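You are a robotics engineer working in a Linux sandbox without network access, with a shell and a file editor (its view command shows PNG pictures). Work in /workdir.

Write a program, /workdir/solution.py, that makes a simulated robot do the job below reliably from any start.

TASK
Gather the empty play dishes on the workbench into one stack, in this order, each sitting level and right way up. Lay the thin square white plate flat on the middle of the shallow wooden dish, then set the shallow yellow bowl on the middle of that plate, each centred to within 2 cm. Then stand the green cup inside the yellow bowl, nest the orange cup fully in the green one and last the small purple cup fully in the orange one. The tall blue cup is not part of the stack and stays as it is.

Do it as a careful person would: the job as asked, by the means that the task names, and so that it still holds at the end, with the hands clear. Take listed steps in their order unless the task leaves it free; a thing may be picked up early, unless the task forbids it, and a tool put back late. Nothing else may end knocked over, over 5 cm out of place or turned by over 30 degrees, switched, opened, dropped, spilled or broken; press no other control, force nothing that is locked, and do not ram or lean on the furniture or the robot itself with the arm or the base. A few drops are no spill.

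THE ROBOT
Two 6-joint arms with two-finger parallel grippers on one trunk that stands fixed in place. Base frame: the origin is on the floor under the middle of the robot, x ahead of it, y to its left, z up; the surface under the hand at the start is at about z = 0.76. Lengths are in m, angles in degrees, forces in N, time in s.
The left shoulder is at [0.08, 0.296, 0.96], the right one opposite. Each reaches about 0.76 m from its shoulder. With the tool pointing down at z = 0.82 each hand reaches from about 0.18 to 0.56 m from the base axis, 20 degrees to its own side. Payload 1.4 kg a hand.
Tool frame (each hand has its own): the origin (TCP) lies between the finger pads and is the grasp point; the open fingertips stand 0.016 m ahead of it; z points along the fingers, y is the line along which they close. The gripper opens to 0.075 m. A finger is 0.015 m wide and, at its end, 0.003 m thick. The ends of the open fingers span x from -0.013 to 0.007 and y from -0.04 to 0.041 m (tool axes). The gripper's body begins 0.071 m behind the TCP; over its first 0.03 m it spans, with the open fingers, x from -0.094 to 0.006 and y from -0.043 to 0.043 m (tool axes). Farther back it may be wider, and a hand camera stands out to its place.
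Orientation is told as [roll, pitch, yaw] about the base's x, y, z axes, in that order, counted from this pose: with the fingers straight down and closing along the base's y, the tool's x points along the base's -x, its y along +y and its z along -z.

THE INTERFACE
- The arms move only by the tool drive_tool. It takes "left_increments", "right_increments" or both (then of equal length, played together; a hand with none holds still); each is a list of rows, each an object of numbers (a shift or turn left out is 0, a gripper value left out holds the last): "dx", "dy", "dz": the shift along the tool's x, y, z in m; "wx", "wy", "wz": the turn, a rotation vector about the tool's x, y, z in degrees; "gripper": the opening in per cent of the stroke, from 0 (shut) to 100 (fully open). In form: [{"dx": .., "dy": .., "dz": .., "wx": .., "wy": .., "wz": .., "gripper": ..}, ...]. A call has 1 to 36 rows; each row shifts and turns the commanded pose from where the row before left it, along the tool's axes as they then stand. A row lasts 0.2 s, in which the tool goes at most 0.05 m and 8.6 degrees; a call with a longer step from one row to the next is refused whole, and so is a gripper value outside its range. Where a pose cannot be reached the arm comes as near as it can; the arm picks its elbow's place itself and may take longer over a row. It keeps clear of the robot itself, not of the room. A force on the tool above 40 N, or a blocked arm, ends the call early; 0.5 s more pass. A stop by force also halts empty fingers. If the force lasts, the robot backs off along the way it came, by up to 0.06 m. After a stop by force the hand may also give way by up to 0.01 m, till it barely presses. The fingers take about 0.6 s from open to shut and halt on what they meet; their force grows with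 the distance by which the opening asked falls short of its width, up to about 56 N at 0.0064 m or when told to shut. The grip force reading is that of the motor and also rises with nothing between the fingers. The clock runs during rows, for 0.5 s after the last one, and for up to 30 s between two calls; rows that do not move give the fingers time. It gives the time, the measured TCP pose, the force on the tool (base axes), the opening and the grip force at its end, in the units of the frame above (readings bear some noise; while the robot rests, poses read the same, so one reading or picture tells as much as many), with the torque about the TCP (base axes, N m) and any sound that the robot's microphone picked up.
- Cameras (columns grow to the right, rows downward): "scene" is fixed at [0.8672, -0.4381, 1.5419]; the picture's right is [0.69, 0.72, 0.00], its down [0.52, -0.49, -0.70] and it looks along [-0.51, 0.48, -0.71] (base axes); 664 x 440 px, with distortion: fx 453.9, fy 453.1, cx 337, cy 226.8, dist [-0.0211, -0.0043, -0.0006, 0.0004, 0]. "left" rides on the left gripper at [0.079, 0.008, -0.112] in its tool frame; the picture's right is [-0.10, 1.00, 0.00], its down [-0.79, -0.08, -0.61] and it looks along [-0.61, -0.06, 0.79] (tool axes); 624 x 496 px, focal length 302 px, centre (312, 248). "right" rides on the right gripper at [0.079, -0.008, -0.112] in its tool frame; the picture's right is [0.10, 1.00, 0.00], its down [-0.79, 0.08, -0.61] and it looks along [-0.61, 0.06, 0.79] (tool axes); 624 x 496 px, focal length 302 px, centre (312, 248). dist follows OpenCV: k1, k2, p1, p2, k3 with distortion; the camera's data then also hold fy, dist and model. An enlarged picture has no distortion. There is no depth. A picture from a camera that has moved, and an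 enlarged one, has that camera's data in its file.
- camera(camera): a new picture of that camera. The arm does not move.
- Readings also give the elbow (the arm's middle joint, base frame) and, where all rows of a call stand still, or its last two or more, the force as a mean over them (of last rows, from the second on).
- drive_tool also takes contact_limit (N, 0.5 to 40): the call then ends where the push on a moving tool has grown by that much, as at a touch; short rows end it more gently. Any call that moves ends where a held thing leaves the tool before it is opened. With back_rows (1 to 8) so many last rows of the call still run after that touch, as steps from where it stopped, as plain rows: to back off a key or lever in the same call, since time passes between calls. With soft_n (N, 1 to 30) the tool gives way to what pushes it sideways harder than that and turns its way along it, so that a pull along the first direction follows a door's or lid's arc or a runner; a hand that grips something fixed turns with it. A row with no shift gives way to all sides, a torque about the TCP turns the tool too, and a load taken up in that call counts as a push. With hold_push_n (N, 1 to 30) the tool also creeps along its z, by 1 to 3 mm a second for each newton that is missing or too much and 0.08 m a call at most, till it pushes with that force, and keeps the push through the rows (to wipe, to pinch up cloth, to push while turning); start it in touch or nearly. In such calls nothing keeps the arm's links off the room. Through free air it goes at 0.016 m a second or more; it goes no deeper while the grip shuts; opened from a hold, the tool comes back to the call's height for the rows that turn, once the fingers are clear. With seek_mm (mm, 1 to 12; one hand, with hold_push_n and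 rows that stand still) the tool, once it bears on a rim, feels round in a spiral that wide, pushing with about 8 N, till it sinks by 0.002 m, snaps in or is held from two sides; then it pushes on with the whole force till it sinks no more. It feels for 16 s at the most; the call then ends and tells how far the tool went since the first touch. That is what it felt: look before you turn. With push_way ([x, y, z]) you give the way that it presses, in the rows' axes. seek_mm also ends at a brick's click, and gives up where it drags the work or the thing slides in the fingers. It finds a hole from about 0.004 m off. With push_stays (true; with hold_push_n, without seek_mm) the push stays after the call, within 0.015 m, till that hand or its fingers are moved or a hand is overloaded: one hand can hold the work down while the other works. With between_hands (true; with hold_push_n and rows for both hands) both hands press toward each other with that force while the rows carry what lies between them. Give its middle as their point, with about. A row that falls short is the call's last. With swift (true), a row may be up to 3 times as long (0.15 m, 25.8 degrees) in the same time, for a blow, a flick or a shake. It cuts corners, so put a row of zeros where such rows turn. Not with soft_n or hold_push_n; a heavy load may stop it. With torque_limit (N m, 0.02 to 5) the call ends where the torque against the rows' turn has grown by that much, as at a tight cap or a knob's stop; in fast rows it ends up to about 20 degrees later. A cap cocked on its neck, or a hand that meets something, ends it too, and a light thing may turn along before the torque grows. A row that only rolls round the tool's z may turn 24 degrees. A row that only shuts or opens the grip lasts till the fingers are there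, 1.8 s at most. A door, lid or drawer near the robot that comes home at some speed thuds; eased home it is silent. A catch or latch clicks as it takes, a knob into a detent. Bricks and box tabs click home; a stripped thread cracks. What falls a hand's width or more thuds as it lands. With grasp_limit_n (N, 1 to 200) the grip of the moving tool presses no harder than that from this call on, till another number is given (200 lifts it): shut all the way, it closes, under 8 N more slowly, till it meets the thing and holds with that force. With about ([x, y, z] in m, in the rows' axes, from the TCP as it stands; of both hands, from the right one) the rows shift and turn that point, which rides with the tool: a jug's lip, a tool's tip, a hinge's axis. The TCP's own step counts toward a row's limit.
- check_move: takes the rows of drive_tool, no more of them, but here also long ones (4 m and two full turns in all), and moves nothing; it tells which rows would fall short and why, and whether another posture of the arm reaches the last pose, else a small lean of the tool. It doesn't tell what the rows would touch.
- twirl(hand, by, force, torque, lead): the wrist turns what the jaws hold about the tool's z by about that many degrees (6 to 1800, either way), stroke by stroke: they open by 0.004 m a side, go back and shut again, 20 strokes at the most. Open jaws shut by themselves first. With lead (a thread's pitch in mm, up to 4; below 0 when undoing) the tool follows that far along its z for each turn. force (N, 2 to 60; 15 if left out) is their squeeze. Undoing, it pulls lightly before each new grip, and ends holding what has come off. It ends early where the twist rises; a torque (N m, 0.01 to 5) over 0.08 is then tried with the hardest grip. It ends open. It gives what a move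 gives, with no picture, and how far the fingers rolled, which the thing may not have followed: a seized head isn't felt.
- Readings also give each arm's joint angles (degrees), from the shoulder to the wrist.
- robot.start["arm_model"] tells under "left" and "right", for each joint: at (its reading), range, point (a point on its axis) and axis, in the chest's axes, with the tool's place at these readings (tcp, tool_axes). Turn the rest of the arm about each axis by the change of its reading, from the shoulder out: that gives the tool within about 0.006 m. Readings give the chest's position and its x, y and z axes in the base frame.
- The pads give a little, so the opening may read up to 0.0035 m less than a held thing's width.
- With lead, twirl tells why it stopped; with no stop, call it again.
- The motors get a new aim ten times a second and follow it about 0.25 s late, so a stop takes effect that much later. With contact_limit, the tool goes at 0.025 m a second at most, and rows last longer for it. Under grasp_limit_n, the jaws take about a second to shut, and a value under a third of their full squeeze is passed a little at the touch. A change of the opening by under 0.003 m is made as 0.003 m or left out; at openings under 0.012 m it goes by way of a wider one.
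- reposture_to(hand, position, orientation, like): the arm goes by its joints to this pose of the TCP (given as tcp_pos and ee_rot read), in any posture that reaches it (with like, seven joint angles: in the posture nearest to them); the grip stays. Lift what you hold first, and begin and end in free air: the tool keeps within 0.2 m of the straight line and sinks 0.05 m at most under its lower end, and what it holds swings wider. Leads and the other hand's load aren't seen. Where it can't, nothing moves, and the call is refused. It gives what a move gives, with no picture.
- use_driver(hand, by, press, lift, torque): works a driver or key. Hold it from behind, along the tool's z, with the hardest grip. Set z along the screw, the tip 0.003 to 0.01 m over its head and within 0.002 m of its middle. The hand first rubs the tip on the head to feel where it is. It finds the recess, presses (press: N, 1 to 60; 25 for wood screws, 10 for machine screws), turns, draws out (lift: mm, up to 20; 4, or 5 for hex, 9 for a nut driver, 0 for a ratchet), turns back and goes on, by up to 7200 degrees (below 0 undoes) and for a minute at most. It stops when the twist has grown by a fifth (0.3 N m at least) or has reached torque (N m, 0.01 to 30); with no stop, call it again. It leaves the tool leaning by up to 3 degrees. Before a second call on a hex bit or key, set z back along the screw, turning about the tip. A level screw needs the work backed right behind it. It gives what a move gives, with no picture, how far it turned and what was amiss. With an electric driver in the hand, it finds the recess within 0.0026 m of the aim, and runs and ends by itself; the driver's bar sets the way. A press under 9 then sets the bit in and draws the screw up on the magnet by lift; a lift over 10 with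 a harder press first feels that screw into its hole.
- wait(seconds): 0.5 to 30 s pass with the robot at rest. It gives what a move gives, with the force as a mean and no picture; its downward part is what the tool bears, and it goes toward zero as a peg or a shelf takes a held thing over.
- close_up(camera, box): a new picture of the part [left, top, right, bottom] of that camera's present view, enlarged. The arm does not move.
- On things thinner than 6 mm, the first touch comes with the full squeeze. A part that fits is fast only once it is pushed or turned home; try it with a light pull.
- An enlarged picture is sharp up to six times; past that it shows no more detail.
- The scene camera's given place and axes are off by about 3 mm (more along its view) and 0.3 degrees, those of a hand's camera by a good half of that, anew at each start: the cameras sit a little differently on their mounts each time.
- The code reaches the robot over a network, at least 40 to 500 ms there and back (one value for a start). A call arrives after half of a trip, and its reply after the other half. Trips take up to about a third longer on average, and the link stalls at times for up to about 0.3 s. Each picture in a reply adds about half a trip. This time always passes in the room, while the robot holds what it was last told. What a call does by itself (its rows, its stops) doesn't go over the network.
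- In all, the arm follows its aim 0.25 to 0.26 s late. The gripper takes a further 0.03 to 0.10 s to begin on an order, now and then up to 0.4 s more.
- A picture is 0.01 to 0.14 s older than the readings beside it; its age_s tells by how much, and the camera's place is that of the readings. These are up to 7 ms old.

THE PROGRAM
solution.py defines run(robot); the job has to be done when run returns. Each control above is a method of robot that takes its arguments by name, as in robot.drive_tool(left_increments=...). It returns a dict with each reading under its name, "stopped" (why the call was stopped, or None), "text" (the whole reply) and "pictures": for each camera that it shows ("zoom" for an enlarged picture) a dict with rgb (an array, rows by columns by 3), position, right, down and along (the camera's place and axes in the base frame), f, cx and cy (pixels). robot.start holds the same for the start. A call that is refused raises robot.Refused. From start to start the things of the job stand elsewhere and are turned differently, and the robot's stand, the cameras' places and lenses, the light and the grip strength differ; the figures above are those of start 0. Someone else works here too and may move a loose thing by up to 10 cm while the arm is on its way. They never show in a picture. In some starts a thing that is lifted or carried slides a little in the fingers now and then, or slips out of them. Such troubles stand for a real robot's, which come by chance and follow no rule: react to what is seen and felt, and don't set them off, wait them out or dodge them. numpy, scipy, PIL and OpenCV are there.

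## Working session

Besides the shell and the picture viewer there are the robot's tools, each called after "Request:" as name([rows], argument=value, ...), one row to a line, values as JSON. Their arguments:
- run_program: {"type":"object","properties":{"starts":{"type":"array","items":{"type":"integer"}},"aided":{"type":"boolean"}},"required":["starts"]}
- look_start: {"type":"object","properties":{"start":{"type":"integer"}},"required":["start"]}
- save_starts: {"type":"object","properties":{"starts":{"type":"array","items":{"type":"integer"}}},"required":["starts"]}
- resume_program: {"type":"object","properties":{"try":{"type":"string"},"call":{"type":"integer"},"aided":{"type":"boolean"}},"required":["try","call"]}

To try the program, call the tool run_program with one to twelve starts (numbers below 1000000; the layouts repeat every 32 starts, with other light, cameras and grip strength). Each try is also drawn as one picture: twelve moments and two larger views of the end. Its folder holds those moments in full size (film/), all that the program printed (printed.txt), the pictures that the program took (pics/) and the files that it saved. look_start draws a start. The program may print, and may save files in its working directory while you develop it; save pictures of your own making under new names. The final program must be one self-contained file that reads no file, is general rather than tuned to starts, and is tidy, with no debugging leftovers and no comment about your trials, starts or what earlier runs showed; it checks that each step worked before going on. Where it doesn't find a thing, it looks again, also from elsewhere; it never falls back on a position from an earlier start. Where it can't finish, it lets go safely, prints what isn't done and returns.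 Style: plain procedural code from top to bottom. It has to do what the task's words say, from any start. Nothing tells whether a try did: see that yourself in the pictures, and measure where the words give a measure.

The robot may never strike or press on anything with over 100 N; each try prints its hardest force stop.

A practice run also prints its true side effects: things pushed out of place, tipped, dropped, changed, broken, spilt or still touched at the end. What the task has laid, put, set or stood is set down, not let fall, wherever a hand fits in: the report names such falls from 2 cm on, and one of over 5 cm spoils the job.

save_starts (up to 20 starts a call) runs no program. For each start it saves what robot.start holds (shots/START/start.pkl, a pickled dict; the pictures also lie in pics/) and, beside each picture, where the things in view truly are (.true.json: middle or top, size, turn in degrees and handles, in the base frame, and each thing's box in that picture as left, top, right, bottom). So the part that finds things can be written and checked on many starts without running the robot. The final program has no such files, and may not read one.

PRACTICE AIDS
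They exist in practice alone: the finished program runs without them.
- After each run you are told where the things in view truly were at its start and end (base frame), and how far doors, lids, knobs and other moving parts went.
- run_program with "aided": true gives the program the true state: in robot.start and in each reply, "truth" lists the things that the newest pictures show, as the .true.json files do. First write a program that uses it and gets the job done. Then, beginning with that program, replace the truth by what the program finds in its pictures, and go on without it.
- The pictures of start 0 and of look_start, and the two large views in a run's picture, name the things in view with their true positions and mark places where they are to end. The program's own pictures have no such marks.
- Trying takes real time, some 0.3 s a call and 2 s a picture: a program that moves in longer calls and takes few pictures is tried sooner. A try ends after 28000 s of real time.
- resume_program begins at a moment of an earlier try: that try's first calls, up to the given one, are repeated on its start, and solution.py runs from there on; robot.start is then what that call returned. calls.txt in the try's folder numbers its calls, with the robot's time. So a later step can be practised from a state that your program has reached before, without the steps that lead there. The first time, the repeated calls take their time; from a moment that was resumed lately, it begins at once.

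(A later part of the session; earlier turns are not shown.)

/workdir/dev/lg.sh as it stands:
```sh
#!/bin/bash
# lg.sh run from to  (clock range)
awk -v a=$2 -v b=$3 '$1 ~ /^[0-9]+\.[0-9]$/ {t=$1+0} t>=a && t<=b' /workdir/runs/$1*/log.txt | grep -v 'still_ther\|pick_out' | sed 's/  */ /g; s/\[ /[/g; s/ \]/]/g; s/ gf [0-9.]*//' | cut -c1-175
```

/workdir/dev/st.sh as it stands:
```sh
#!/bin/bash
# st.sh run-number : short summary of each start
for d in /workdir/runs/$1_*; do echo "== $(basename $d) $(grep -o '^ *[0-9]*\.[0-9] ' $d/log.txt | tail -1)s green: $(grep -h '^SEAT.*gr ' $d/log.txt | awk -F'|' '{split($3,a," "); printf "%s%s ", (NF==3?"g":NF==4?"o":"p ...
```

```bash
cd /workdir/dev; ./st.sh 049; python3 t27.py 049; ./lg.sh 049_start241 50 95 | grep -v '^ v\|error' | cut -c1-170
```

```text
== 049_start201  356.7 s green: g2.2/1d o2.6/2d p2.2/2d 
pl 6/7mm 0.0/0d | bo 7/8mm 0.0/0d | gr 1/1mm 2.2/2d | or 1/1mm 2.2/2d z0 | pu 0/1mm 2.2/2d z0
== 049_start202  485.9 s green: g4.4/4d g1.0/2d o4.3/5d o2.8/2d p2.4/2d 
pl 12/11mm 0.0/0d | bo 1/1mm 0.0/0d | gr 1/1mm 2.4/2d | or 1/1mm 2.4/2d z0 | pu 1/1mm 2.4/2d z0
== 049_start203  425.5 s green: g4.3/5d g0.9/1d o6.5/7d o1.9/2d p3.5/3d 
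pl 13/14mm 0.0/0d | bo 2/4mm 0.0/0d | gr 1/1mm 3.5/3d | or 2/1mm 3.5/3d z0 | pu 2/1mm 3.5/3d z0
== 049_start204  394.9 s green: g3.4/3d o5.3/7d o1.9/1d p1.6/1d 
pl 13/14mm 0.0/0d | bo 6/7mm 0.0/0d | gr 0/1mm 1.6/1d | or 1/1mm 1.6/1d z-0 | pu 1/1mm 1.6/1d z0
== 049_start205  422.7 s green: g2.5/1d o1.1/1d p1.3/1d 
pl 6/6mm 0.0/0d | bo 8/7mm 0.0/0d | gr 0/0mm 1.3/1d | or 1/1mm 1.3/1d z0 | pu 1/2mm 1.3/1d z0
== 049_start206  361.6 s green: g3.4/3d o2.9/3d p4.3/5d 
pl 6/4mm 0.0/0d | bo 6/4mm 0.0/0d | gr 1/1mm 4.3/5d | or 1/1mm 4.3/5d z0 | pu 1/1mm 4.3/5d z0
== 049_start207  408.9 s green: g3.6/2d o3.7/3d o1.2/1d p1.0/1d 
pl 6/8mm 0.0/0d | bo 4/4mm 0.0/0d | gr 0/0mm 1.0/1d | or 1/0mm 1.0/1d z0 | pu 0/0mm 1.0/1d z0
== 049_start241  438.8 s green: g2.8/2d o6.7/6d o1.9/1d p1.6/1d 
pl 13/14mm 0.0/0d | bo 2/4mm 0.0/0d | gr 0/0mm 1.6/1d | or 2/1mm 1.6/1d z0 | pu 1/1mm 1.6/1d z0
 049_start201 slope 62 final ahead   5.2 tohand   5.0 |  7| yaw -15.9 | watch err ahead  -0.4 tohand  -0.3 z  -1.1 | est err 1
 049_start202 slope 62 final ahead  11.0 tohand   2.7 | 11| yaw  -9.3 | watch err ahead  -0.1 tohand  -1.1 z  -1.1 | est err 0
 049_start203 slope 64 final ahead  11.5 tohand   5.7 | 13| yaw -10.6 | watch err ahead  -0.2 tohand  -0.9 z  -1.8 | est err 0
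 049_start204 slope 62 final ahead  13.1 tohand   3.6 | 14| yaw -11.2 | watch err ahead  -1.5 tohand  -1.7 z  -2.0 | est err 0
 049_start205 slope 41 final ahead   5.3 tohand   2.4 |  6| yaw -15.6 | watch err ahead  -1.4 tohand  -0.3 z  -1.0 | est err 0
 049_start206 slope 42 final ahead   4.1 tohand  -0.5 |  4| yaw -10.7 | watch err ahead  -0.7 tohand  -1.8 z   0.6 | est err 1
 049_start207 slope 47 final ahead   7.6 tohand  -0.9 |  8| yaw -13.9 | watch err ahead  -1.4 tohand   0.3 z  -1.4 | est err 1
 049_start241 slope 62 final ahead   7.2 tohand   5.4 |  9| yaw -14.9 | watch err ahead   0.2 tohand  -0.6 z   0.2 | est err 0
[  8.1   2.9 -12.8] [3.1 2.4 2.4]
 50.9 take_plate:reach r rows 5 at [499.5 -206.1 888.5] miss [-0.1 -0.2 0.3] F [2.7 3. -0.9] open 75.0 q [34 41 103 -2 -70 -37] 
 52.3 take_plate:reach r rows 4 at [509.1 -215.6 885.9] miss [-1. -0.4 -2.3] F [-2.3 -0.4 1.7] open 75.0 q [32 42 104 -7 -69 -41] 
 53.2 take_plate:reach r rows 2 at [511.4 -215.2 888.7] miss [1.3 0. 0.5] F [1.5 1.5 -1.4] open 75.0 q [32 42 104 -8 -69 -42] 
 58.0 take_plate:grip r rows 11 at [511.3 -214.7 885.2] miss [1.1 0.6 -3.] F [0.1 0.7 -0.6] open 3.0 q [32 42 104 -8 -69 -42] 
 59.8 take_plate:drive r rows 6 at [512.3 -214.7 918.9] miss [1. 0. -1.3] F [0. -1.1 -2.6] open 3.0 q [32 37 102 -2 -69 -42] 
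 67.6 lay_plate:travel r rows 36 at [515.5 -40.5 913.1] miss [-0.8 0.6 32.] F [0. 0.5 1.9] open 3.0 q [22 28 98 11 38 -72] 
 68.8 lay_plate:travel r rows 3 at [515.5 -40.5 881.2] miss [-0.8 0.6 0.1] F [-0.1 0.6 1.8] open 3.0 q [22 31 101 5 38 -72] 
 70.8 lay_plate:reach r rows 5 at [516.5 -40.6 857.4] miss [0.2 0.5 0.3] F [1.5 0.2 1.3] open 3.0 q [20 33 105 0 43 -81] 
 72.5 lay_plate:reach r rows 3 at [518.6 -40.2 853.5] miss [2.3 0.9 5.4] F [-1.2 0. 2.8] open 3.0 q [20 34 106 -2 43 -81] 
 73.7 lay_plate:reach r rows 3 at [518.4 -40.8 852.6] miss [2.1 0.3 4.5] F [-4. 0.2 3.2] open 3.0 q [20 34 106 -2 44 -82] 
 74.6 lay_plate:reach r rows 2 at [517.6 -38.5 852.6] miss [1.3 2.6 4.5] F [-2. -0.5 3.2] open 3.0 q [20 34 106 -2 43 -81] 
 75.8 lay_plate:reach r rows 3 at [517.9 -38.9 852.3] miss [1.6 2.2 4.2] F [-0.7 0. 3.6] open 3.0 q [20 34 106 -2 43 -81] 
 76.8 lay_plate:reach r rows 2 at [517.7 -38.8 851.5] miss [1.4 2.3 3.4] F [-2.1 -1.1 4.5] open 3.0 q [20 34 106 -2 43 -81] 
 78.0 lay_plate:touch_down r rows 3 at [518.4 -38.7 851.1] miss [0.7 0.1 4.6] F [-3.9 -1.6 6.3] open 3.0 q [20 34 106 -2 43 -81] 
 79.1 lay_plate:touch_down r rows 3 at [521.9 -37.5 850.2] miss [3.5 1.2 4.1] F [-2.4 -0.4 6.6] open 3.0 q [20 35 106 -4 43 -82] 
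 80.5 lay_plate:drive r rows 4 at [513.9 -44.4 843.3] miss [-2.4 -3.3 -5.8] F [3. 1.2 -1.9] open 3.1 q [20 33 105 3 42 -80] 
 82.4 lay_plate:reach r rows 4 at [513.7 -44.1 842.6] miss [-2.6 -3. -3.5] F [-4.1 -1.8 2.9] open 3.0 q [21 33 104 2 41 -79] 
 83.6 lay_plate:reach r rows 3 at [513.5 -41.7 843.2] miss [-2.8 -0.6 -2.9] F [3.8 0.4 0.7] open 3.0 q [21 33 105 1 41 -79] 
 84.6 lay_plate:reach r rows 2 at [513.8 -41.4 844.4] miss [-2.5 -0.3 -1.7] F [-0.9 -1.2 -1.3] open 3.0 q [21 33 104 1 41 -79] 
 85.5 lay_plate:reach r rows 2 at [516.9 -42.1 845.9] miss [0.6 -1. -0.2] F [1.3 0.6 -0.4] open 3.0 q [21 33 104 0 41 -78] 
 86.9 lay_plate:drive r rows 4 at [519. -40.1 840.8] miss [2.7 1. 1.7] F [-2.2 0. 2.6] open 3.0 q [21 34 105 -2 42 -79] 
 87.9 let_plate_down:grip r rows 2 at [518.7 -39.7 840.8] miss [2.4 1.4 1.7] F [-1.6 0. 1.9] open 3.6 q [21 34 105 -2 42 -79] 
 88.9 let_plate_down:grip r rows 2 at [518.5 -39.2 840.5] miss [2.2 1.9 1.4] F [-0.8 0.1 3.2] open 3.8 q [21 34 105 -3 42 -79] 
 90.2 let_plate_down:grip r rows 3 at [515.9 -41.2 833.7] miss [-0.4 -0.1 -5.4] F [-0.3 -0.2 1.8] open 14.0 q [21 35 106 -2 42 -79] 
 91.4 let_plate_down:drive r rows 3 at [520.8 -40.2 837.3] miss [-1.4 -0.2 -0.8] F [-4.4 -1.5 1.8] open 14.0 q [21 35 103 0 42 -79] 
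 93.2 let_plate_down:grip r rows 5 at [522. -40.1 838.3] miss [-0.2 -0.1 0.2] F [-2.1 -0.8 1.1] open 50.0 q [21 35 103 1 42 -79] 
```

```bash
cd /workdir; ls; ls dev; wc -l dev/p*.py solution.py; cat dev/build.sh
```

```text
__pycache__
dev
pics
runs
shots
solution.py
start0
bench.py
bench2.py
build.sh
col.py
common.py
e1.py
e2.py
e3.py
ed.py
f.png
fails.py
fing.py
g.png
hook.py
hs.py
kin.py
l.png
lg.sh
lib0.py
lq.sh
p1_head.py
p2_vision.py
p3_arm.py
p4_look.py
p5_steps.py
p6_main.py
reach.py
reach2.py
scene0.png
scene1.png
scene2.png
scene3.png
show.py
st.sh
t1.py
t10.py
t11.py
t12.py
t13.py
t14.py
t15.py
t16.py
t17.py
t18.py
t19.py
t2.py
t20.py
t21.py
t22.py
t23.py
t24.py
t25.py
t26.py
t27.py
t28.py
t29.py
t3.py
t30.py
t31.py
t4.py
t5.py
t6.py
t7.py
t8.py
t9.py
v.py
v1
v2
vis1.py
x1.py
z.png
zoom.py
zoomfit.py
   134 dev/p1_head.py
   323 dev/p2_vision.py
   257 dev/p3_arm.py
   162 dev/p4_look.py
   487 dev/p5_steps.py
   195 dev/p6_main.py
  1623 solution.py
  3181 total
#!/bin/bash
cd /workdir/dev
cat p1_head.py p2_vision.py p3_arm.py p4_look.py p5_steps.py p6_main.py > /tmp/all.py
if [ "$1" = dev ]; then cat /tmp/all.py hook.py > ../solution.py; elif [ "$1" = x ]; then (grep -v '^ *DBG' /tmp/all.py; cat x1.py) > ../solution.py; else grep -v '^ *DBG' /tmp/all.py > ../solution.py; fi
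python3 -m py_compile ../solution.py && wc -l ../solution.py
```

```bash
cd /workdir; cat dev/p1_head.py dev/p2_vision.py
```

```text
"""Stack the play dishes: plate on the wooden dish, bowl on the plate, then the three cups."""
from types import SimpleNamespace

import cv2
import numpy as np
from scipy.spatial.transform import Rotation

# Lengths are in m.  A pose is a pair (position, rotation matrix) in the base frame.
# A piece's own frame has its origin in the middle of its underside, with z up.
UP = np.array([0.0, 0.0, 1.0])
BENCH = 0.76
PLATE_HALF, PLATE_THICK = 0.045, 0.004
DISH_RIM, DISH_HEIGHT, DISH_FLOOR = 0.063, 0.012, 0.004
WALL, FLOOR = 0.002, 0.004
BOX_HEIGHT = 0.092
# The vessels: rim radius, foot radius and height, and their number of flat sides.
ROUND = {"bowl": (0.0525, 0.0363, 0.041), "green": (0.0399, 0.0355, 0.060),
         "orange": (0.0349, 0.031, 0.056), "purple": (0.0293, 0.0255, 0.052),
         "blue": (0.037, 0.028, 0.100)}
SIDES = {"bowl": 20, "green": 16, "orange": 16, "purple": 16, "blue": 16}
# Lowest hue, highest hue and least saturation, once the bench's wood is balanced to WOOD.
HUES = {"bowl": (35, 58, 0.64), "green": (70, 150, 0.40), "orange": (-6, 23, 0.66),
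        "purple": (245, 335, 0.28), "blue": (205, 255, 0.2), "box": (100, 205, 0.07),
        "dish": (23, 41, 0.3)}
WOOD = np.array([1.0, 0.745, 0.47])
SQUARE = np.array([[1.0, 1, 0], [-1, 1, 0], [-1, -1, 0], [1, -1, 0]])
ORDER = ["dish", "plate", "bowl", "green", "orange", "purple"]
# Height of each piece's underside in the finished stack.
SEATS = dict(zip(ORDER, BENCH + np.cumsum([0, DISH_FLOOR, PLATE_THICK, 0.0095, FLOOR, FLOOR])))
# At first the plate lies on the blue cup.
PERCH = BENCH + ROUND["blue"][2]
CUPS, NESTED = ORDER[3:], ORDER[4:]
# The green cup's foot is wider than the bowl's floor.  It rests in the sloping wall, where it can swivel
# about a point this high on its axis.
SWIVEL = 0.014
# How far the cups may lean (degrees) before they are straightened, by the cup that is on top.
MOST_LEAN = {"green": 4.0, "orange": 3.5, "purple": 5.0}
AREA = (0.1, 0.8, -0.75, 0.75)
WORKPLACE = np.mgrid[0.3:0.66:0.05, -0.4:0.56:0.05, BENCH:BENCH + 0.11:0.1].reshape(3, -1).T
MOST_TRIES = 7
# The effort (see there) beyond which a hand leaves the stacking of a vessel to the other one.
RELAY = 5.0
# A place on the bench that both hands reach with ease.
MIDDLE = np.array([0.38, 0, BENCH]), np.eye(3)

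# The arms: shoulder places, link lengths and joint ranges (degrees).
SHOULDERS = {"left": np.array([0.06, 0.3, 0.96]), "right": np.array([0.06, -0.3, 0.96])}
SHOULDER, UPPER_ARM, FOREARM, WRIST, HAND, HAND_OFFSET = 0.02, 0.264, 0.2522, 0.0741, 0.166, 0.0443
ELBOW_OFFSET = 13.76
LOWEST = np.array([-120.0, -85, 28, -87, -87, -116])
HIGHEST = np.array([120.0, 116, 172, 87, 87, 116])
FRICTION = np.array([0.13, 0.7, 0.3, 0.2, 0.25, 0.25])
DOWN = np.diag([-1.0, 1.0, -1.0])
CAMERA = np.array([0.079, 0.0, -0.112])
STROKE, TIP, PINCH_OPENING, LAY_OPENING = 0.075, 0.016, 0.03, 0.05
# Cuts through a finger, from its tip back: z, least x, greatest x and thickness (tool axes).
FINGER = [(0.016, -0.005, 0.007, 0.003), (-0.008, -0.019, 0.007, 0.007), (-0.035, -0.04, 0.007, 0.016),
          (-0.05, -0.065, 0.007, 0.022), (-0.075, -0.094, 0.007, 0.022)]


class Trouble(Exception):
    """A step did not go as it should."""


# ---------------------------------------------------------------- geometry

def unit(v):
    return v / np.maximum(np.linalg.norm(v, axis=-1, keepdims=True), 1e-9)


def turn(rotvec):
    return Rotation.from_rotvec(rotvec).as_matrix()


def rotvec_of(R):
    return Rotation.from_matrix(R).as_rotvec()


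def degrees_between(Ra, Rb):
    return np.degrees(np.linalg.norm(rotvec_of(Ra.T @ Rb)))


def compose(a, b):
    return a[0] + a[1] @ b[0], a[1] @ b[1]


def shifted(pose, shift):
    return pose[0] + shift, pose[1]


def inverse(a):
    return -a[1].T @ a[0], a[1].T


def placed(pose, points):
    return pose[0] + points @ pose[1].T


def upright(x, y, z, yaw=0.0):
    return np.array([x, y, z], float), turn(yaw * UP)


def yaw_of(R):
    return np.arctan2(R[1, 0] - R[0, 1], R[0, 0] + R[1, 1])


def tilt_of(R):
    return np.degrees(np.arccos(np.clip(R[2, 2], -1, 1)))


def levelling(axis, way=UP):
    """The smallest rotation that makes this axis point up, or another way."""
    return turn(unit(np.cross(axis, way)) * np.arccos(np.clip(axis @ way, -1, 1)))


def ring(count):
    angles = np.arange(count) * 2 * np.pi / count
    return np.stack([np.cos(angles), np.sin(angles), 0 * angles], 1)


def corners(kind):
    """Corner points of a piece in its own frame, the upper ones first."""
    if kind == "plate":
        return np.vstack([PLATE_HALF * SQUARE + PLATE_THICK * UP, PLATE_HALF * SQUARE])
    if kind == "dish":
        arc = np.radians([0, 30, 60, 90])
        quarter = DISH_RIM - 0.019 + 0.019 * np.stack([np.cos(arc), np.sin(arc)], 1)
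        quarter = np.c_[quarter, np.zeros(4)]
        rim = np.vstack([quarter @ turn(k * np.pi / 2 * UP).T for k in range(4)])
        return np.vstack([rim + (DISH_HEIGHT - 0.001) * UP, rim])
    rim, foot, height = ROUND[kind]
    return np.vstack([rim * ring(SIDES[kind]) + height * UP, foot * ring(SIDES[kind])])


# ---------------------------------------------------------------- pictures

def colour_gain(picture, otherwise):
    """Gains of the colour channels that give the bench's wood its usual colour."""
    image = cv2.blur(picture["rgb"].astype(np.float32) / 255, (5, 5))
    wood = (abs(cv2.cvtColor(image, cv2.COLOR_RGB2HSV) - [31, 0.54, 0.58]) < [8, 0.16, 0.33]).all(2)
    if wood.mean() < 0.08:
        return otherwise
    return WOOD / np.median(image[wood] / image[wood][:, :1], 0)


def make_view(picture, gain):
    """A picture as a colour-balanced pinhole view."""
    rgb, f = picture["rgb"], picture["f"]
    if "dist" in picture:
        lens = np.array([[f, 0, picture["cx"]], [0, picture.get("fy", f), picture["cy"]], [0, 0, 1]])
        ideal = np.array([[f, 0, picture["cx"]], [0, f, picture["cy"]], [0, 0, 1]])
        rgb = cv2.undistort(rgb, lens, np.array(picture["dist"], float), None, ideal)
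    image = cv2.GaussianBlur((rgb * gain / 255).astype(np.float32), (0, 0), 0.8)
    axes = np.array([picture["right"], picture["down"], picture["along"]], float)
    return {"pos": np.array(picture["position"], float), "axes": Rotation.from_matrix(axes).as_matrix(),
            "f": f, "centre": np.array([picture["cx"], picture["cy"]]) - 0.5, "image": image,
            "hsv": cv2.cvtColor(image, cv2.COLOR_RGB2HSV), "free": np.ones(image.shape[:2], np.float32)}


def project(view, points):
    local = (points - view["pos"]) @ view["axes"].T
    return view["centre"] + view["f"] * local[..., :2] / np.maximum(local[..., 2:], 0.01)


def sample(image, pixels):
    """Interpolated image values at an array of pixels; zero outside the picture."""
    grid = pixels.reshape(-1, pixels.shape[-2], 2).astype(np.float32)
    values = cv2.remap(image, grid[..., 0], grid[..., 1], cv2.INTER_LINEAR)
    return values.reshape(pixels.shape[:-1] + image.shape[2:])


def colour_mask(view, kind):
    hue, saturation, value = cv2.split(view["hsv"])
    if kind == "plate":
        pale = saturation < np.clip(0.7 - 0.55 * value, 0.33, 0.44)
        mask = pale & (value > 0.2) & ((saturation < 0.15) | (hue < 90))
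    else:
        low, high, least = HUES[kind]
        off = abs((hue - (low + high) / 2 + 180) % 360 - 180)
        mask = (off < (high - low) / 2) & (saturation > least) & (value > 0.03)
    if kind == "orange":
        # Where glare fills the red channel, orange turns paler and towards yellow.
        mask |= (value > 0.95) & (hue < 33) & (saturation > 0.57)
    if kind == "box":
        mask &= colour_mask(view, "green") == 0
    return mask.astype(np.float32)


def face_mask(view, pose):
    """What has the very colour that the middle of the plate's face shows."""
    spots = placed(pose, np.vstack([0.01 * ring(8), 0.02 * ring(16)]))
    colour = np.median(sample(view["image"], project(view, spots[None]))[0], 0)
    return (abs(view["image"] - colour).max(2) < 0.1 * colour.max()).astype(np.float32)


def hidden(view, points, others):
    """Which points lie behind one of the other pieces, given as (kind, pose), or deep in the
    bowl, whose glow changes their colour."""
    result = np.zeros(len(points), bool)
    for kind, (p, R) in others:
        start, ray = (points - p) @ R, (view["pos"] - points) @ R
        if kind == "plate":
            t = (PLATE_THICK / 2 - start[:, 2]) / (ray[:, 2] + 1e-9)
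            hit = start + t[:, None] * ray
            result |= (t > 0.005) & (t < 1) & (abs(hit[:, :2]).max(1) < PLATE_HALF + 0.003)
        elif kind in ROUND:
            rim, foot, height = ROUND[kind]
            flare = (rim - foot) / height
            radius = foot + 0.0005 + flare * start[:, 2]
            a = (ray[:, :2] ** 2).sum(1) - (flare * ray[:, 2]) ** 2 + 1e-12
            b = (start[:, :2] * ray[:, :2]).sum(1) - radius * flare * ray[:, 2]
            square = b * b - a * ((start[:, :2] ** 2).sum(1) - radius ** 2)
            for sign in (1, -1):
                t = (-b + sign * np.sqrt(np.maximum(square, 0))) / a
                z = start[:, 2] + t * ray[:, 2]
                result |= (square > 0) & (t > 0) & (t < 1) & (z > -0.001) & (z < height + 0.001)
            floor = start - start[:, 2:] / (ray[:, 2:] + 1e-9) * ray
            result |= (start[:, 2] < -0.003) & (ray[:, 2] > 0) & (np.hypot(*floor[:, :2].T) < foot)
            if kind == "bowl":
                result |= (abs(start[:, 2] - 0.016) < 0.014) & (np.hypot(*start[:, :2].T) < radius + 0.003)
    return result


def outline(view, kind, pose, others, top_only=False):
    """Visible sample points on a piece's edges, with their outward directions in the picture,
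    the width in pixels of the bright rim band (zero on the silhouette) and their weights."""
    local = corners(kind)
    n = len(local) // 2
    points = placed(pose, local[:n] if top_only else local)
    hull = cv2.convexHull(project(view, points).astype(np.float32), returnPoints=False)[:, 0]
    pairs = [] if kind == "dish" else list(zip(hull, np.roll(hull, -1)))
    edges = [(points[a], points[b], 0.0, 1.0 if kind == "plate" or max(a, b) < n else 0.4) for a, b in pairs]
    if kind != "plate" and (view["pos"] - points[0]) @ pose[1][:, 2] > 0.01:
        band = 0.0035 if kind == "dish" else WALL
        middle = points if kind == "dish" else placed(pose, local - WALL / 2 * np.vstack([ring(n), ring(n)]))
        edges += [(middle[a], middle[(a + 1) % n], band, 1.0) for a in range(n)
                  if (a, (a + 1) % n) not in pairs and ((a + 1) % n, a) not in pairs]
    rows = []
    for a, b, band, weight in edges:
        along = np.diff(project(view, np.array([a, b])), axis=0)[0]
        count = int(np.clip(np.linalg.norm(along) / 4, 1, 60))
        normal = unit(np.array([along[1], -along[0]]))
        across = band * unit(np.cross(b - a, pose[1][:, 2]))
        width = abs((project(view, a + across) - project(view, a)) @ normal)
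        traits = [*normal, max(width, 1.5) if band else 0, weight, weight / (1 + count / 10)]
        rows += [[*(a + t * (b - a)), *traits] for t in (np.arange(count) + 0.5) / count]
    rows = np.array(rows)
    seen = sample(view["free"], project(view, rows[None, :, :3]))[0] > 0.99
    rows = rows[seen & ~hidden(view, rows[:, :3], others)]
    return rows[:, :3], rows[:, 3:5], rows[:, 5], rows[:, 6:].T, len(rows) / len(seen)


def find_edges(view, mask, pixels, normals, widths, reach, by_colour, faintest):
    """How far along its normal each sample's edge lies, and whether one was found."""
    steps = np.arange(-reach, reach + 0.01, 0.5)

    def profile(image, shift):
        offsets = steps[None, :] + np.reshape(shift, (-1, 1))
        return sample(image, pixels[:, None] + offsets[..., None] * normals[:, None])

    image = view["image"]
    inside = sum(profile(mask, -k) for k in (1.5, 3, 4.5)) / 3
    outside = sum(profile(mask, k) for k in (1.5, 3, 4.5)) / 3
    if by_colour:
        score = inside - outside - 0.3
    else:
        before, after = profile(image, -0.9), profile(image, 0.9)
        brightness = np.linalg.norm(after + before, axis=2).mean(1, keepdims=True)
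        change = np.linalg.norm(after - before, axis=2) / (brightness + 0.1)
        belongs = np.maximum(inside, profile(mask, -8))
        score = 4 * np.sqrt(change) * (belongs > 0.3) * (1 - 0.5 * outside) - 0.4
    light = np.log(image.sum(2) + 0.08)
    side = widths / 2 + 1.2
    crest = (profile(light, -widths / 5) + profile(light, widths / 5)) / 2
    falls = np.array([crest - profile(light, -side), crest - profile(light, side)])
    ridge = np.sqrt(np.maximum(falls, 0)).sum(0) * (profile(mask, 0) + inside + outside > 0.5) - faintest
    score = np.where(widths[:, None] > 0, ridge, score)
    score = cv2.GaussianBlur(score, (5, 1), 1.0, borderType=cv2.BORDER_REPLICATE)
    best = np.argmax(score * (1 - 0.4 * (steps / reach) ** 2), 1)
    rows, at = np.arange(len(pixels)), np.clip(best, 1, len(steps) - 2)
    left, peak, right = score[rows, at - 1], score[rows, at], score[rows, at + 1]
    shift = np.clip((right - left) / np.maximum(2 * (2 * peak - left - right), 1e-6), -1, 1)
    return steps[at] + 0.5 * shift, (peak > 0) & (best == at)


def refine(view, mask, kind, pose, prior, spread, others, stages, top_only=False):
    """Fit a pose to the picture's edges.  spread holds the six deviations (base axes) expected
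    from the prior pose.  Returns the pose, the share of edge points that agree and the share seen."""
    p, R = pose
    agree = seen = 0.0
    # The dish's rim has to stand out from the grain of the bench.
    faintest = 0.65 if kind == "dish" else 0.22
    for reach, by_colour in stages:
        points, normals, widths, (weights, trust), seen = outline(view, kind, (p, R), others, top_only)
        if len(points) < 10:
            return (p, R), 0.0, seen
        offsets, found = find_edges(view, mask, project(view, points), normals, widths, reach, by_colour, faintest)
        local = (points - view["pos"]) @ view["axes"].T
        depth = local[:, 2:]
        slope = (np.c_[normals, -(normals * local[:, :2]).sum(1) / depth[:, 0]] * view["f"] / depth) @ view["axes"]
        jacobian = np.c_[slope, np.cross(points - p, slope)]
        drift = np.r_[p - prior[0], rotvec_of(R @ prior[1].T)]
        step = np.zeros(6)
        for scale in (1, 0.5, 0.3, 0.25, 0.25):
            w = found * trust / (1 + ((offsets - jacobian @ step) / max(0.6, scale * reach)) ** 2)
            normal = jacobian.T @ (jacobian * w[:, None]) + np.diag(spread ** -2.0)
            step = np.linalg.solve(normal, jacobian.T @ (w * offsets) - drift / spread ** 2)
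        p, R = p + step[:3], turn(step[3:]) @ R
        misfit = (offsets - jacobian @ step) / max(1.2, 0.0007 * view["f"] / depth.mean())
        agree = np.average(found / (1 + misfit ** 4), weights=weights)
    return (p, R), agree, seen


def agreement(result):
    return result[1]


def fit(view, kind, prior, spread, others=(), start=None):
    """The pose of a piece near the prior (or near start), with the two shares of refine."""
    shift, rise, lean, spin = spread
    spread = np.array([shift, shift, rise, *np.radians([lean, lean, spin])])
    start, mask = start or prior, colour_mask(view, kind)
    if kind == "dish":
        view = dict(view, free=view["free"] * (colour_mask(view, "box") + colour_mask(view, "green") == 0))
    size = view["f"] / np.linalg.norm(start[0] - view["pos"])
    reach = float(np.clip(round(0.007 * size), 4, 22))
    coarse = [(reach, True), (reach, True), (max(4, reach // 2), True), (max(4, reach // 3), True)]
    fine = [(max(3, reach // 3), False), (3, False), (3, False), (2.5, False)]
    pose = refine(view, mask, kind, start, prior, spread, others, coarse)[0]
    results = [refine(view, mask, kind, start, prior, spread, others, fine[:1] + fine)] if kind in ROUND else []
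    for phase in np.arange(3) * 2 * np.pi / 3 / SIDES[kind] if kind in ROUND else [0.0]:
        spun = turn(phase * UP)
        results.append(refine(view, mask, kind, (pose[0], pose[1] @ spun), (prior[0], prior[1] @ spun),
                              spread, others, fine))
    from_above = unit(view["pos"] - pose[0]) @ pose[1][:, 2] > 0.35
    if kind == "plate" and from_above and rise < 0.005:
        results.append(refine(view, mask, kind, pose, prior, spread, others, fine, top_only=True))
    elif kind == "plate" and from_above:
        face = mask * face_mask(view, pose)
        pose = refine(view, face, kind, start, prior, spread, others, coarse, top_only=True)[0]
        results.append(refine(view, face, kind, pose, prior, spread, others, fine))
    return max(results, key=agreement)


def best_fit(view, kind, prior, spread, others, starts):
    return max((fit(view, kind, prior, spread, others, start) for start in [prior] + starts), key=agreement)


def best_of(scores, poses, count, apart=0.03):
    """The best few poses that lie well apart."""
    picks = []
    places = np.array([pose[0] for pose in poses])
    scores = np.array(scores, float)
    while len(picks) < count and scores.max() > 0:
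        i = scores.argmax()
        picks.append((poses[i], scores[i]))
        scores[np.linalg.norm(places - places[i], axis=1) < apart] = 0
    return picks


def search_colour(view, kind, z, area, rotations, count):
    """Places at height z within area (x, x, y, y) where a piece's silhouette matches its colour."""
    mask = colour_mask(view, kind) * view["free"]
    local = corners(kind)
    x, y = np.meshgrid(np.arange(area[0], area[1], 0.004), np.arange(area[2], area[3], 0.004))
    grid = np.stack([x, y, z + 0 * x], -1)
    filled = sample(cv2.blur(mask, (9, 9)), project(view, grid + rotations[0] @ local.mean(0)))
    grid = grid[filled > 0.15][:30000]
    if not len(grid):
        return []
    scores = []
    for R in rotations:
        pixels = project(view, grid[:, None] + local @ R.T)
        centre = pixels.mean(1, keepdims=True)
        if kind == "plate":
            rim = np.concatenate([pixels[:, :4] * t + np.roll(pixels[:, :4], 1, 1) * (1 - t)
                                  for t in (0, 0.25, 0.5, 0.75)], 1)
        else:
            rim = np.take_along_axis(pixels, np.argmax(pixels @ ring(14)[:, :2].T, 1)[..., None], 1)
        rings = ((0.4, 0.3), (0.7, 0.35), (0.88, 0.35), (1.15, -0.5), (1.35, -0.5))
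        scores.append(sum(w * sample(mask, centre + k * (rim - centre)).mean(1) for k, w in rings))
    poses = [(p, rotations[i]) for p, i in zip(grid, np.argmax(scores, 0))]
    return best_of(np.max(scores, 0), poses, count)


def search_across(view, group, others, reach, count):
    """Poses for the first of a group of pieces, (kind, pose), that shift the group's outlines onto
    their colours: as if the pieces had been shifted, and as if the camera had been turned."""
    p, R = group[0][1]
    distance = np.linalg.norm(p - view["pos"])
    ray = (p - view["pos"]) / distance
    across = unit(np.cross(ray, view["axes"][1]))
    a, b = np.meshgrid(*[np.arange(-reach, reach, 0.002)] * 2)
    shifts = a.reshape(-1, 1) * across + b.reshape(-1, 1) * np.cross(ray, across)
    turns = turn(np.cross(ray, shifts) / distance)
    scores = np.zeros(len(shifts))
    for kind, pose in group:
        points, normals, widths, _, _ = outline(view, kind, pose, [other for other in others if other[0] != kind])
        if (widths == 0).any():
            mask = cv2.blur(colour_mask(view, kind), (3, 3))
            pixels = project(view, view["pos"] + np.einsum("kij,nj->kni", turns, points[widths == 0] - view["pos"]))
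            step = 0.003 * view["f"] / distance * normals[widths == 0]
            contrast = (sample(mask, pixels - step) - sample(mask, pixels + step)) * sample(view["free"], pixels)
            scores += contrast.sum(1) / (len(points) + 30)
    picks = best_of(scores, list(zip(p + shifts, turns @ R)), count, 0.008)
    return [pose for pose, _ in picks] + [(pose[0], R) for pose, _ in picks[:1]]


def search_dish(view, area, count):
    """Places on the bench where four bright ridges on wood form the dish's square."""
    cell = 0.002
    x, y = np.meshgrid(np.arange(area[0] - 0.1, area[1] + 0.1, cell), np.arange(area[2] - 0.1, area[3] + 0.1, cell))
    pixels = project(view, np.stack([x, y, BENCH + DISH_HEIGHT + 0 * x], -1))
    light = np.log(sample(cv2.GaussianBlur(view["image"].sum(2), (0, 0), 0.5), pixels) + 0.08)
    light = cv2.GaussianBlur(light, (0, 0), 0.8)
    wood = cv2.erode(sample(colour_mask(view, "dish") * view["free"], pixels), np.ones((3, 3)))
    xx, xy, yy = (cv2.Sobel(light, cv2.CV_32F, i, 2 - i) / 4 for i in (2, 1, 0))
    yaws = np.radians(np.arange(0, 90, 3))
    scores = []
    for yaw in yaws:
        sides = []
        for k in range(4):
            c, s = np.cos(yaw + k * np.pi / 2), np.sin(yaw + k * np.pi / 2)
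            ridge = np.clip(-(c * c * xx + 2 * c * s * xy + s * s * yy) / 0.025, -0.2, 1) * wood
            total = np.zeros_like(ridge)
            for t in np.linspace(-0.045, 0.045, 12):
                dx, dy = round((DISH_RIM * c - t * s) / cell), round((DISH_RIM * s + t * c) / cell)
                total += np.roll(ridge, (-dy, -dx), (0, 1))
            sides.append(total / 12)
        scores.append(np.sort(sides, 0)[:3].mean(0))
    score, yaw = np.max(scores, 0), yaws[np.argmax(scores, 0)]
    keep = (score > 0.1) & (score == cv2.dilate(score, np.ones((5, 5))))
    keep &= (x > area[0]) & (x < area[1]) & (y > area[2]) & (y < area[3])
    poses = [upright(a, b, BENCH, c) for a, b, c in zip(x[keep], y[keep], yaw[keep])]
    return best_of(score[keep], poses, count) if poses else []


def search(view, kind, z, area, count=1):
    """Candidate poses, with scores, of a piece that stands level at height z."""
    if kind == "dish":
        return search_dish(view, area, count)
    yaws = np.radians(np.arange(0, 90, 10)) if kind == "plate" else [0.0]
    return search_colour(view, kind, z, area, [turn(yaw * UP) for yaw in yaws], count)


def find_box(view, near):
    """The teal box next to a place, as a block (pose, half sizes), or None."""
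    mask = cv2.morphologyEx(colour_mask(view, "box"), cv2.MORPH_CLOSE, np.ones((7, 7)))
    x, y = np.meshgrid(near[0] + np.arange(-0.32, 0.32, 0.01), near[1] + np.arange(-0.32, 0.32, 0.01))
    top = sample(mask, project(view, np.stack([x, y, BENCH + BOX_HEIGHT + 0 * x], -1))) > 0.5
    count, labels = cv2.connectedComponents(cv2.morphologyEx(top.astype(np.uint8), cv2.MORPH_OPEN, np.ones((5, 5))))
    parts = [np.stack([x[labels == i], y[labels == i]], 1) for i in range(1, count)]
    if not parts:
        return None
    part = max(parts, key=lambda part: len(part) / np.linalg.norm(part.mean(0) - near[:2]) ** 2)
    middle, size, angle = cv2.minAreaRect(part.astype(np.float32))
    return upright(*middle, BENCH, np.radians(angle)), np.r_[np.array(size) / 2 + 0.015, BOX_HEIGHT]
```

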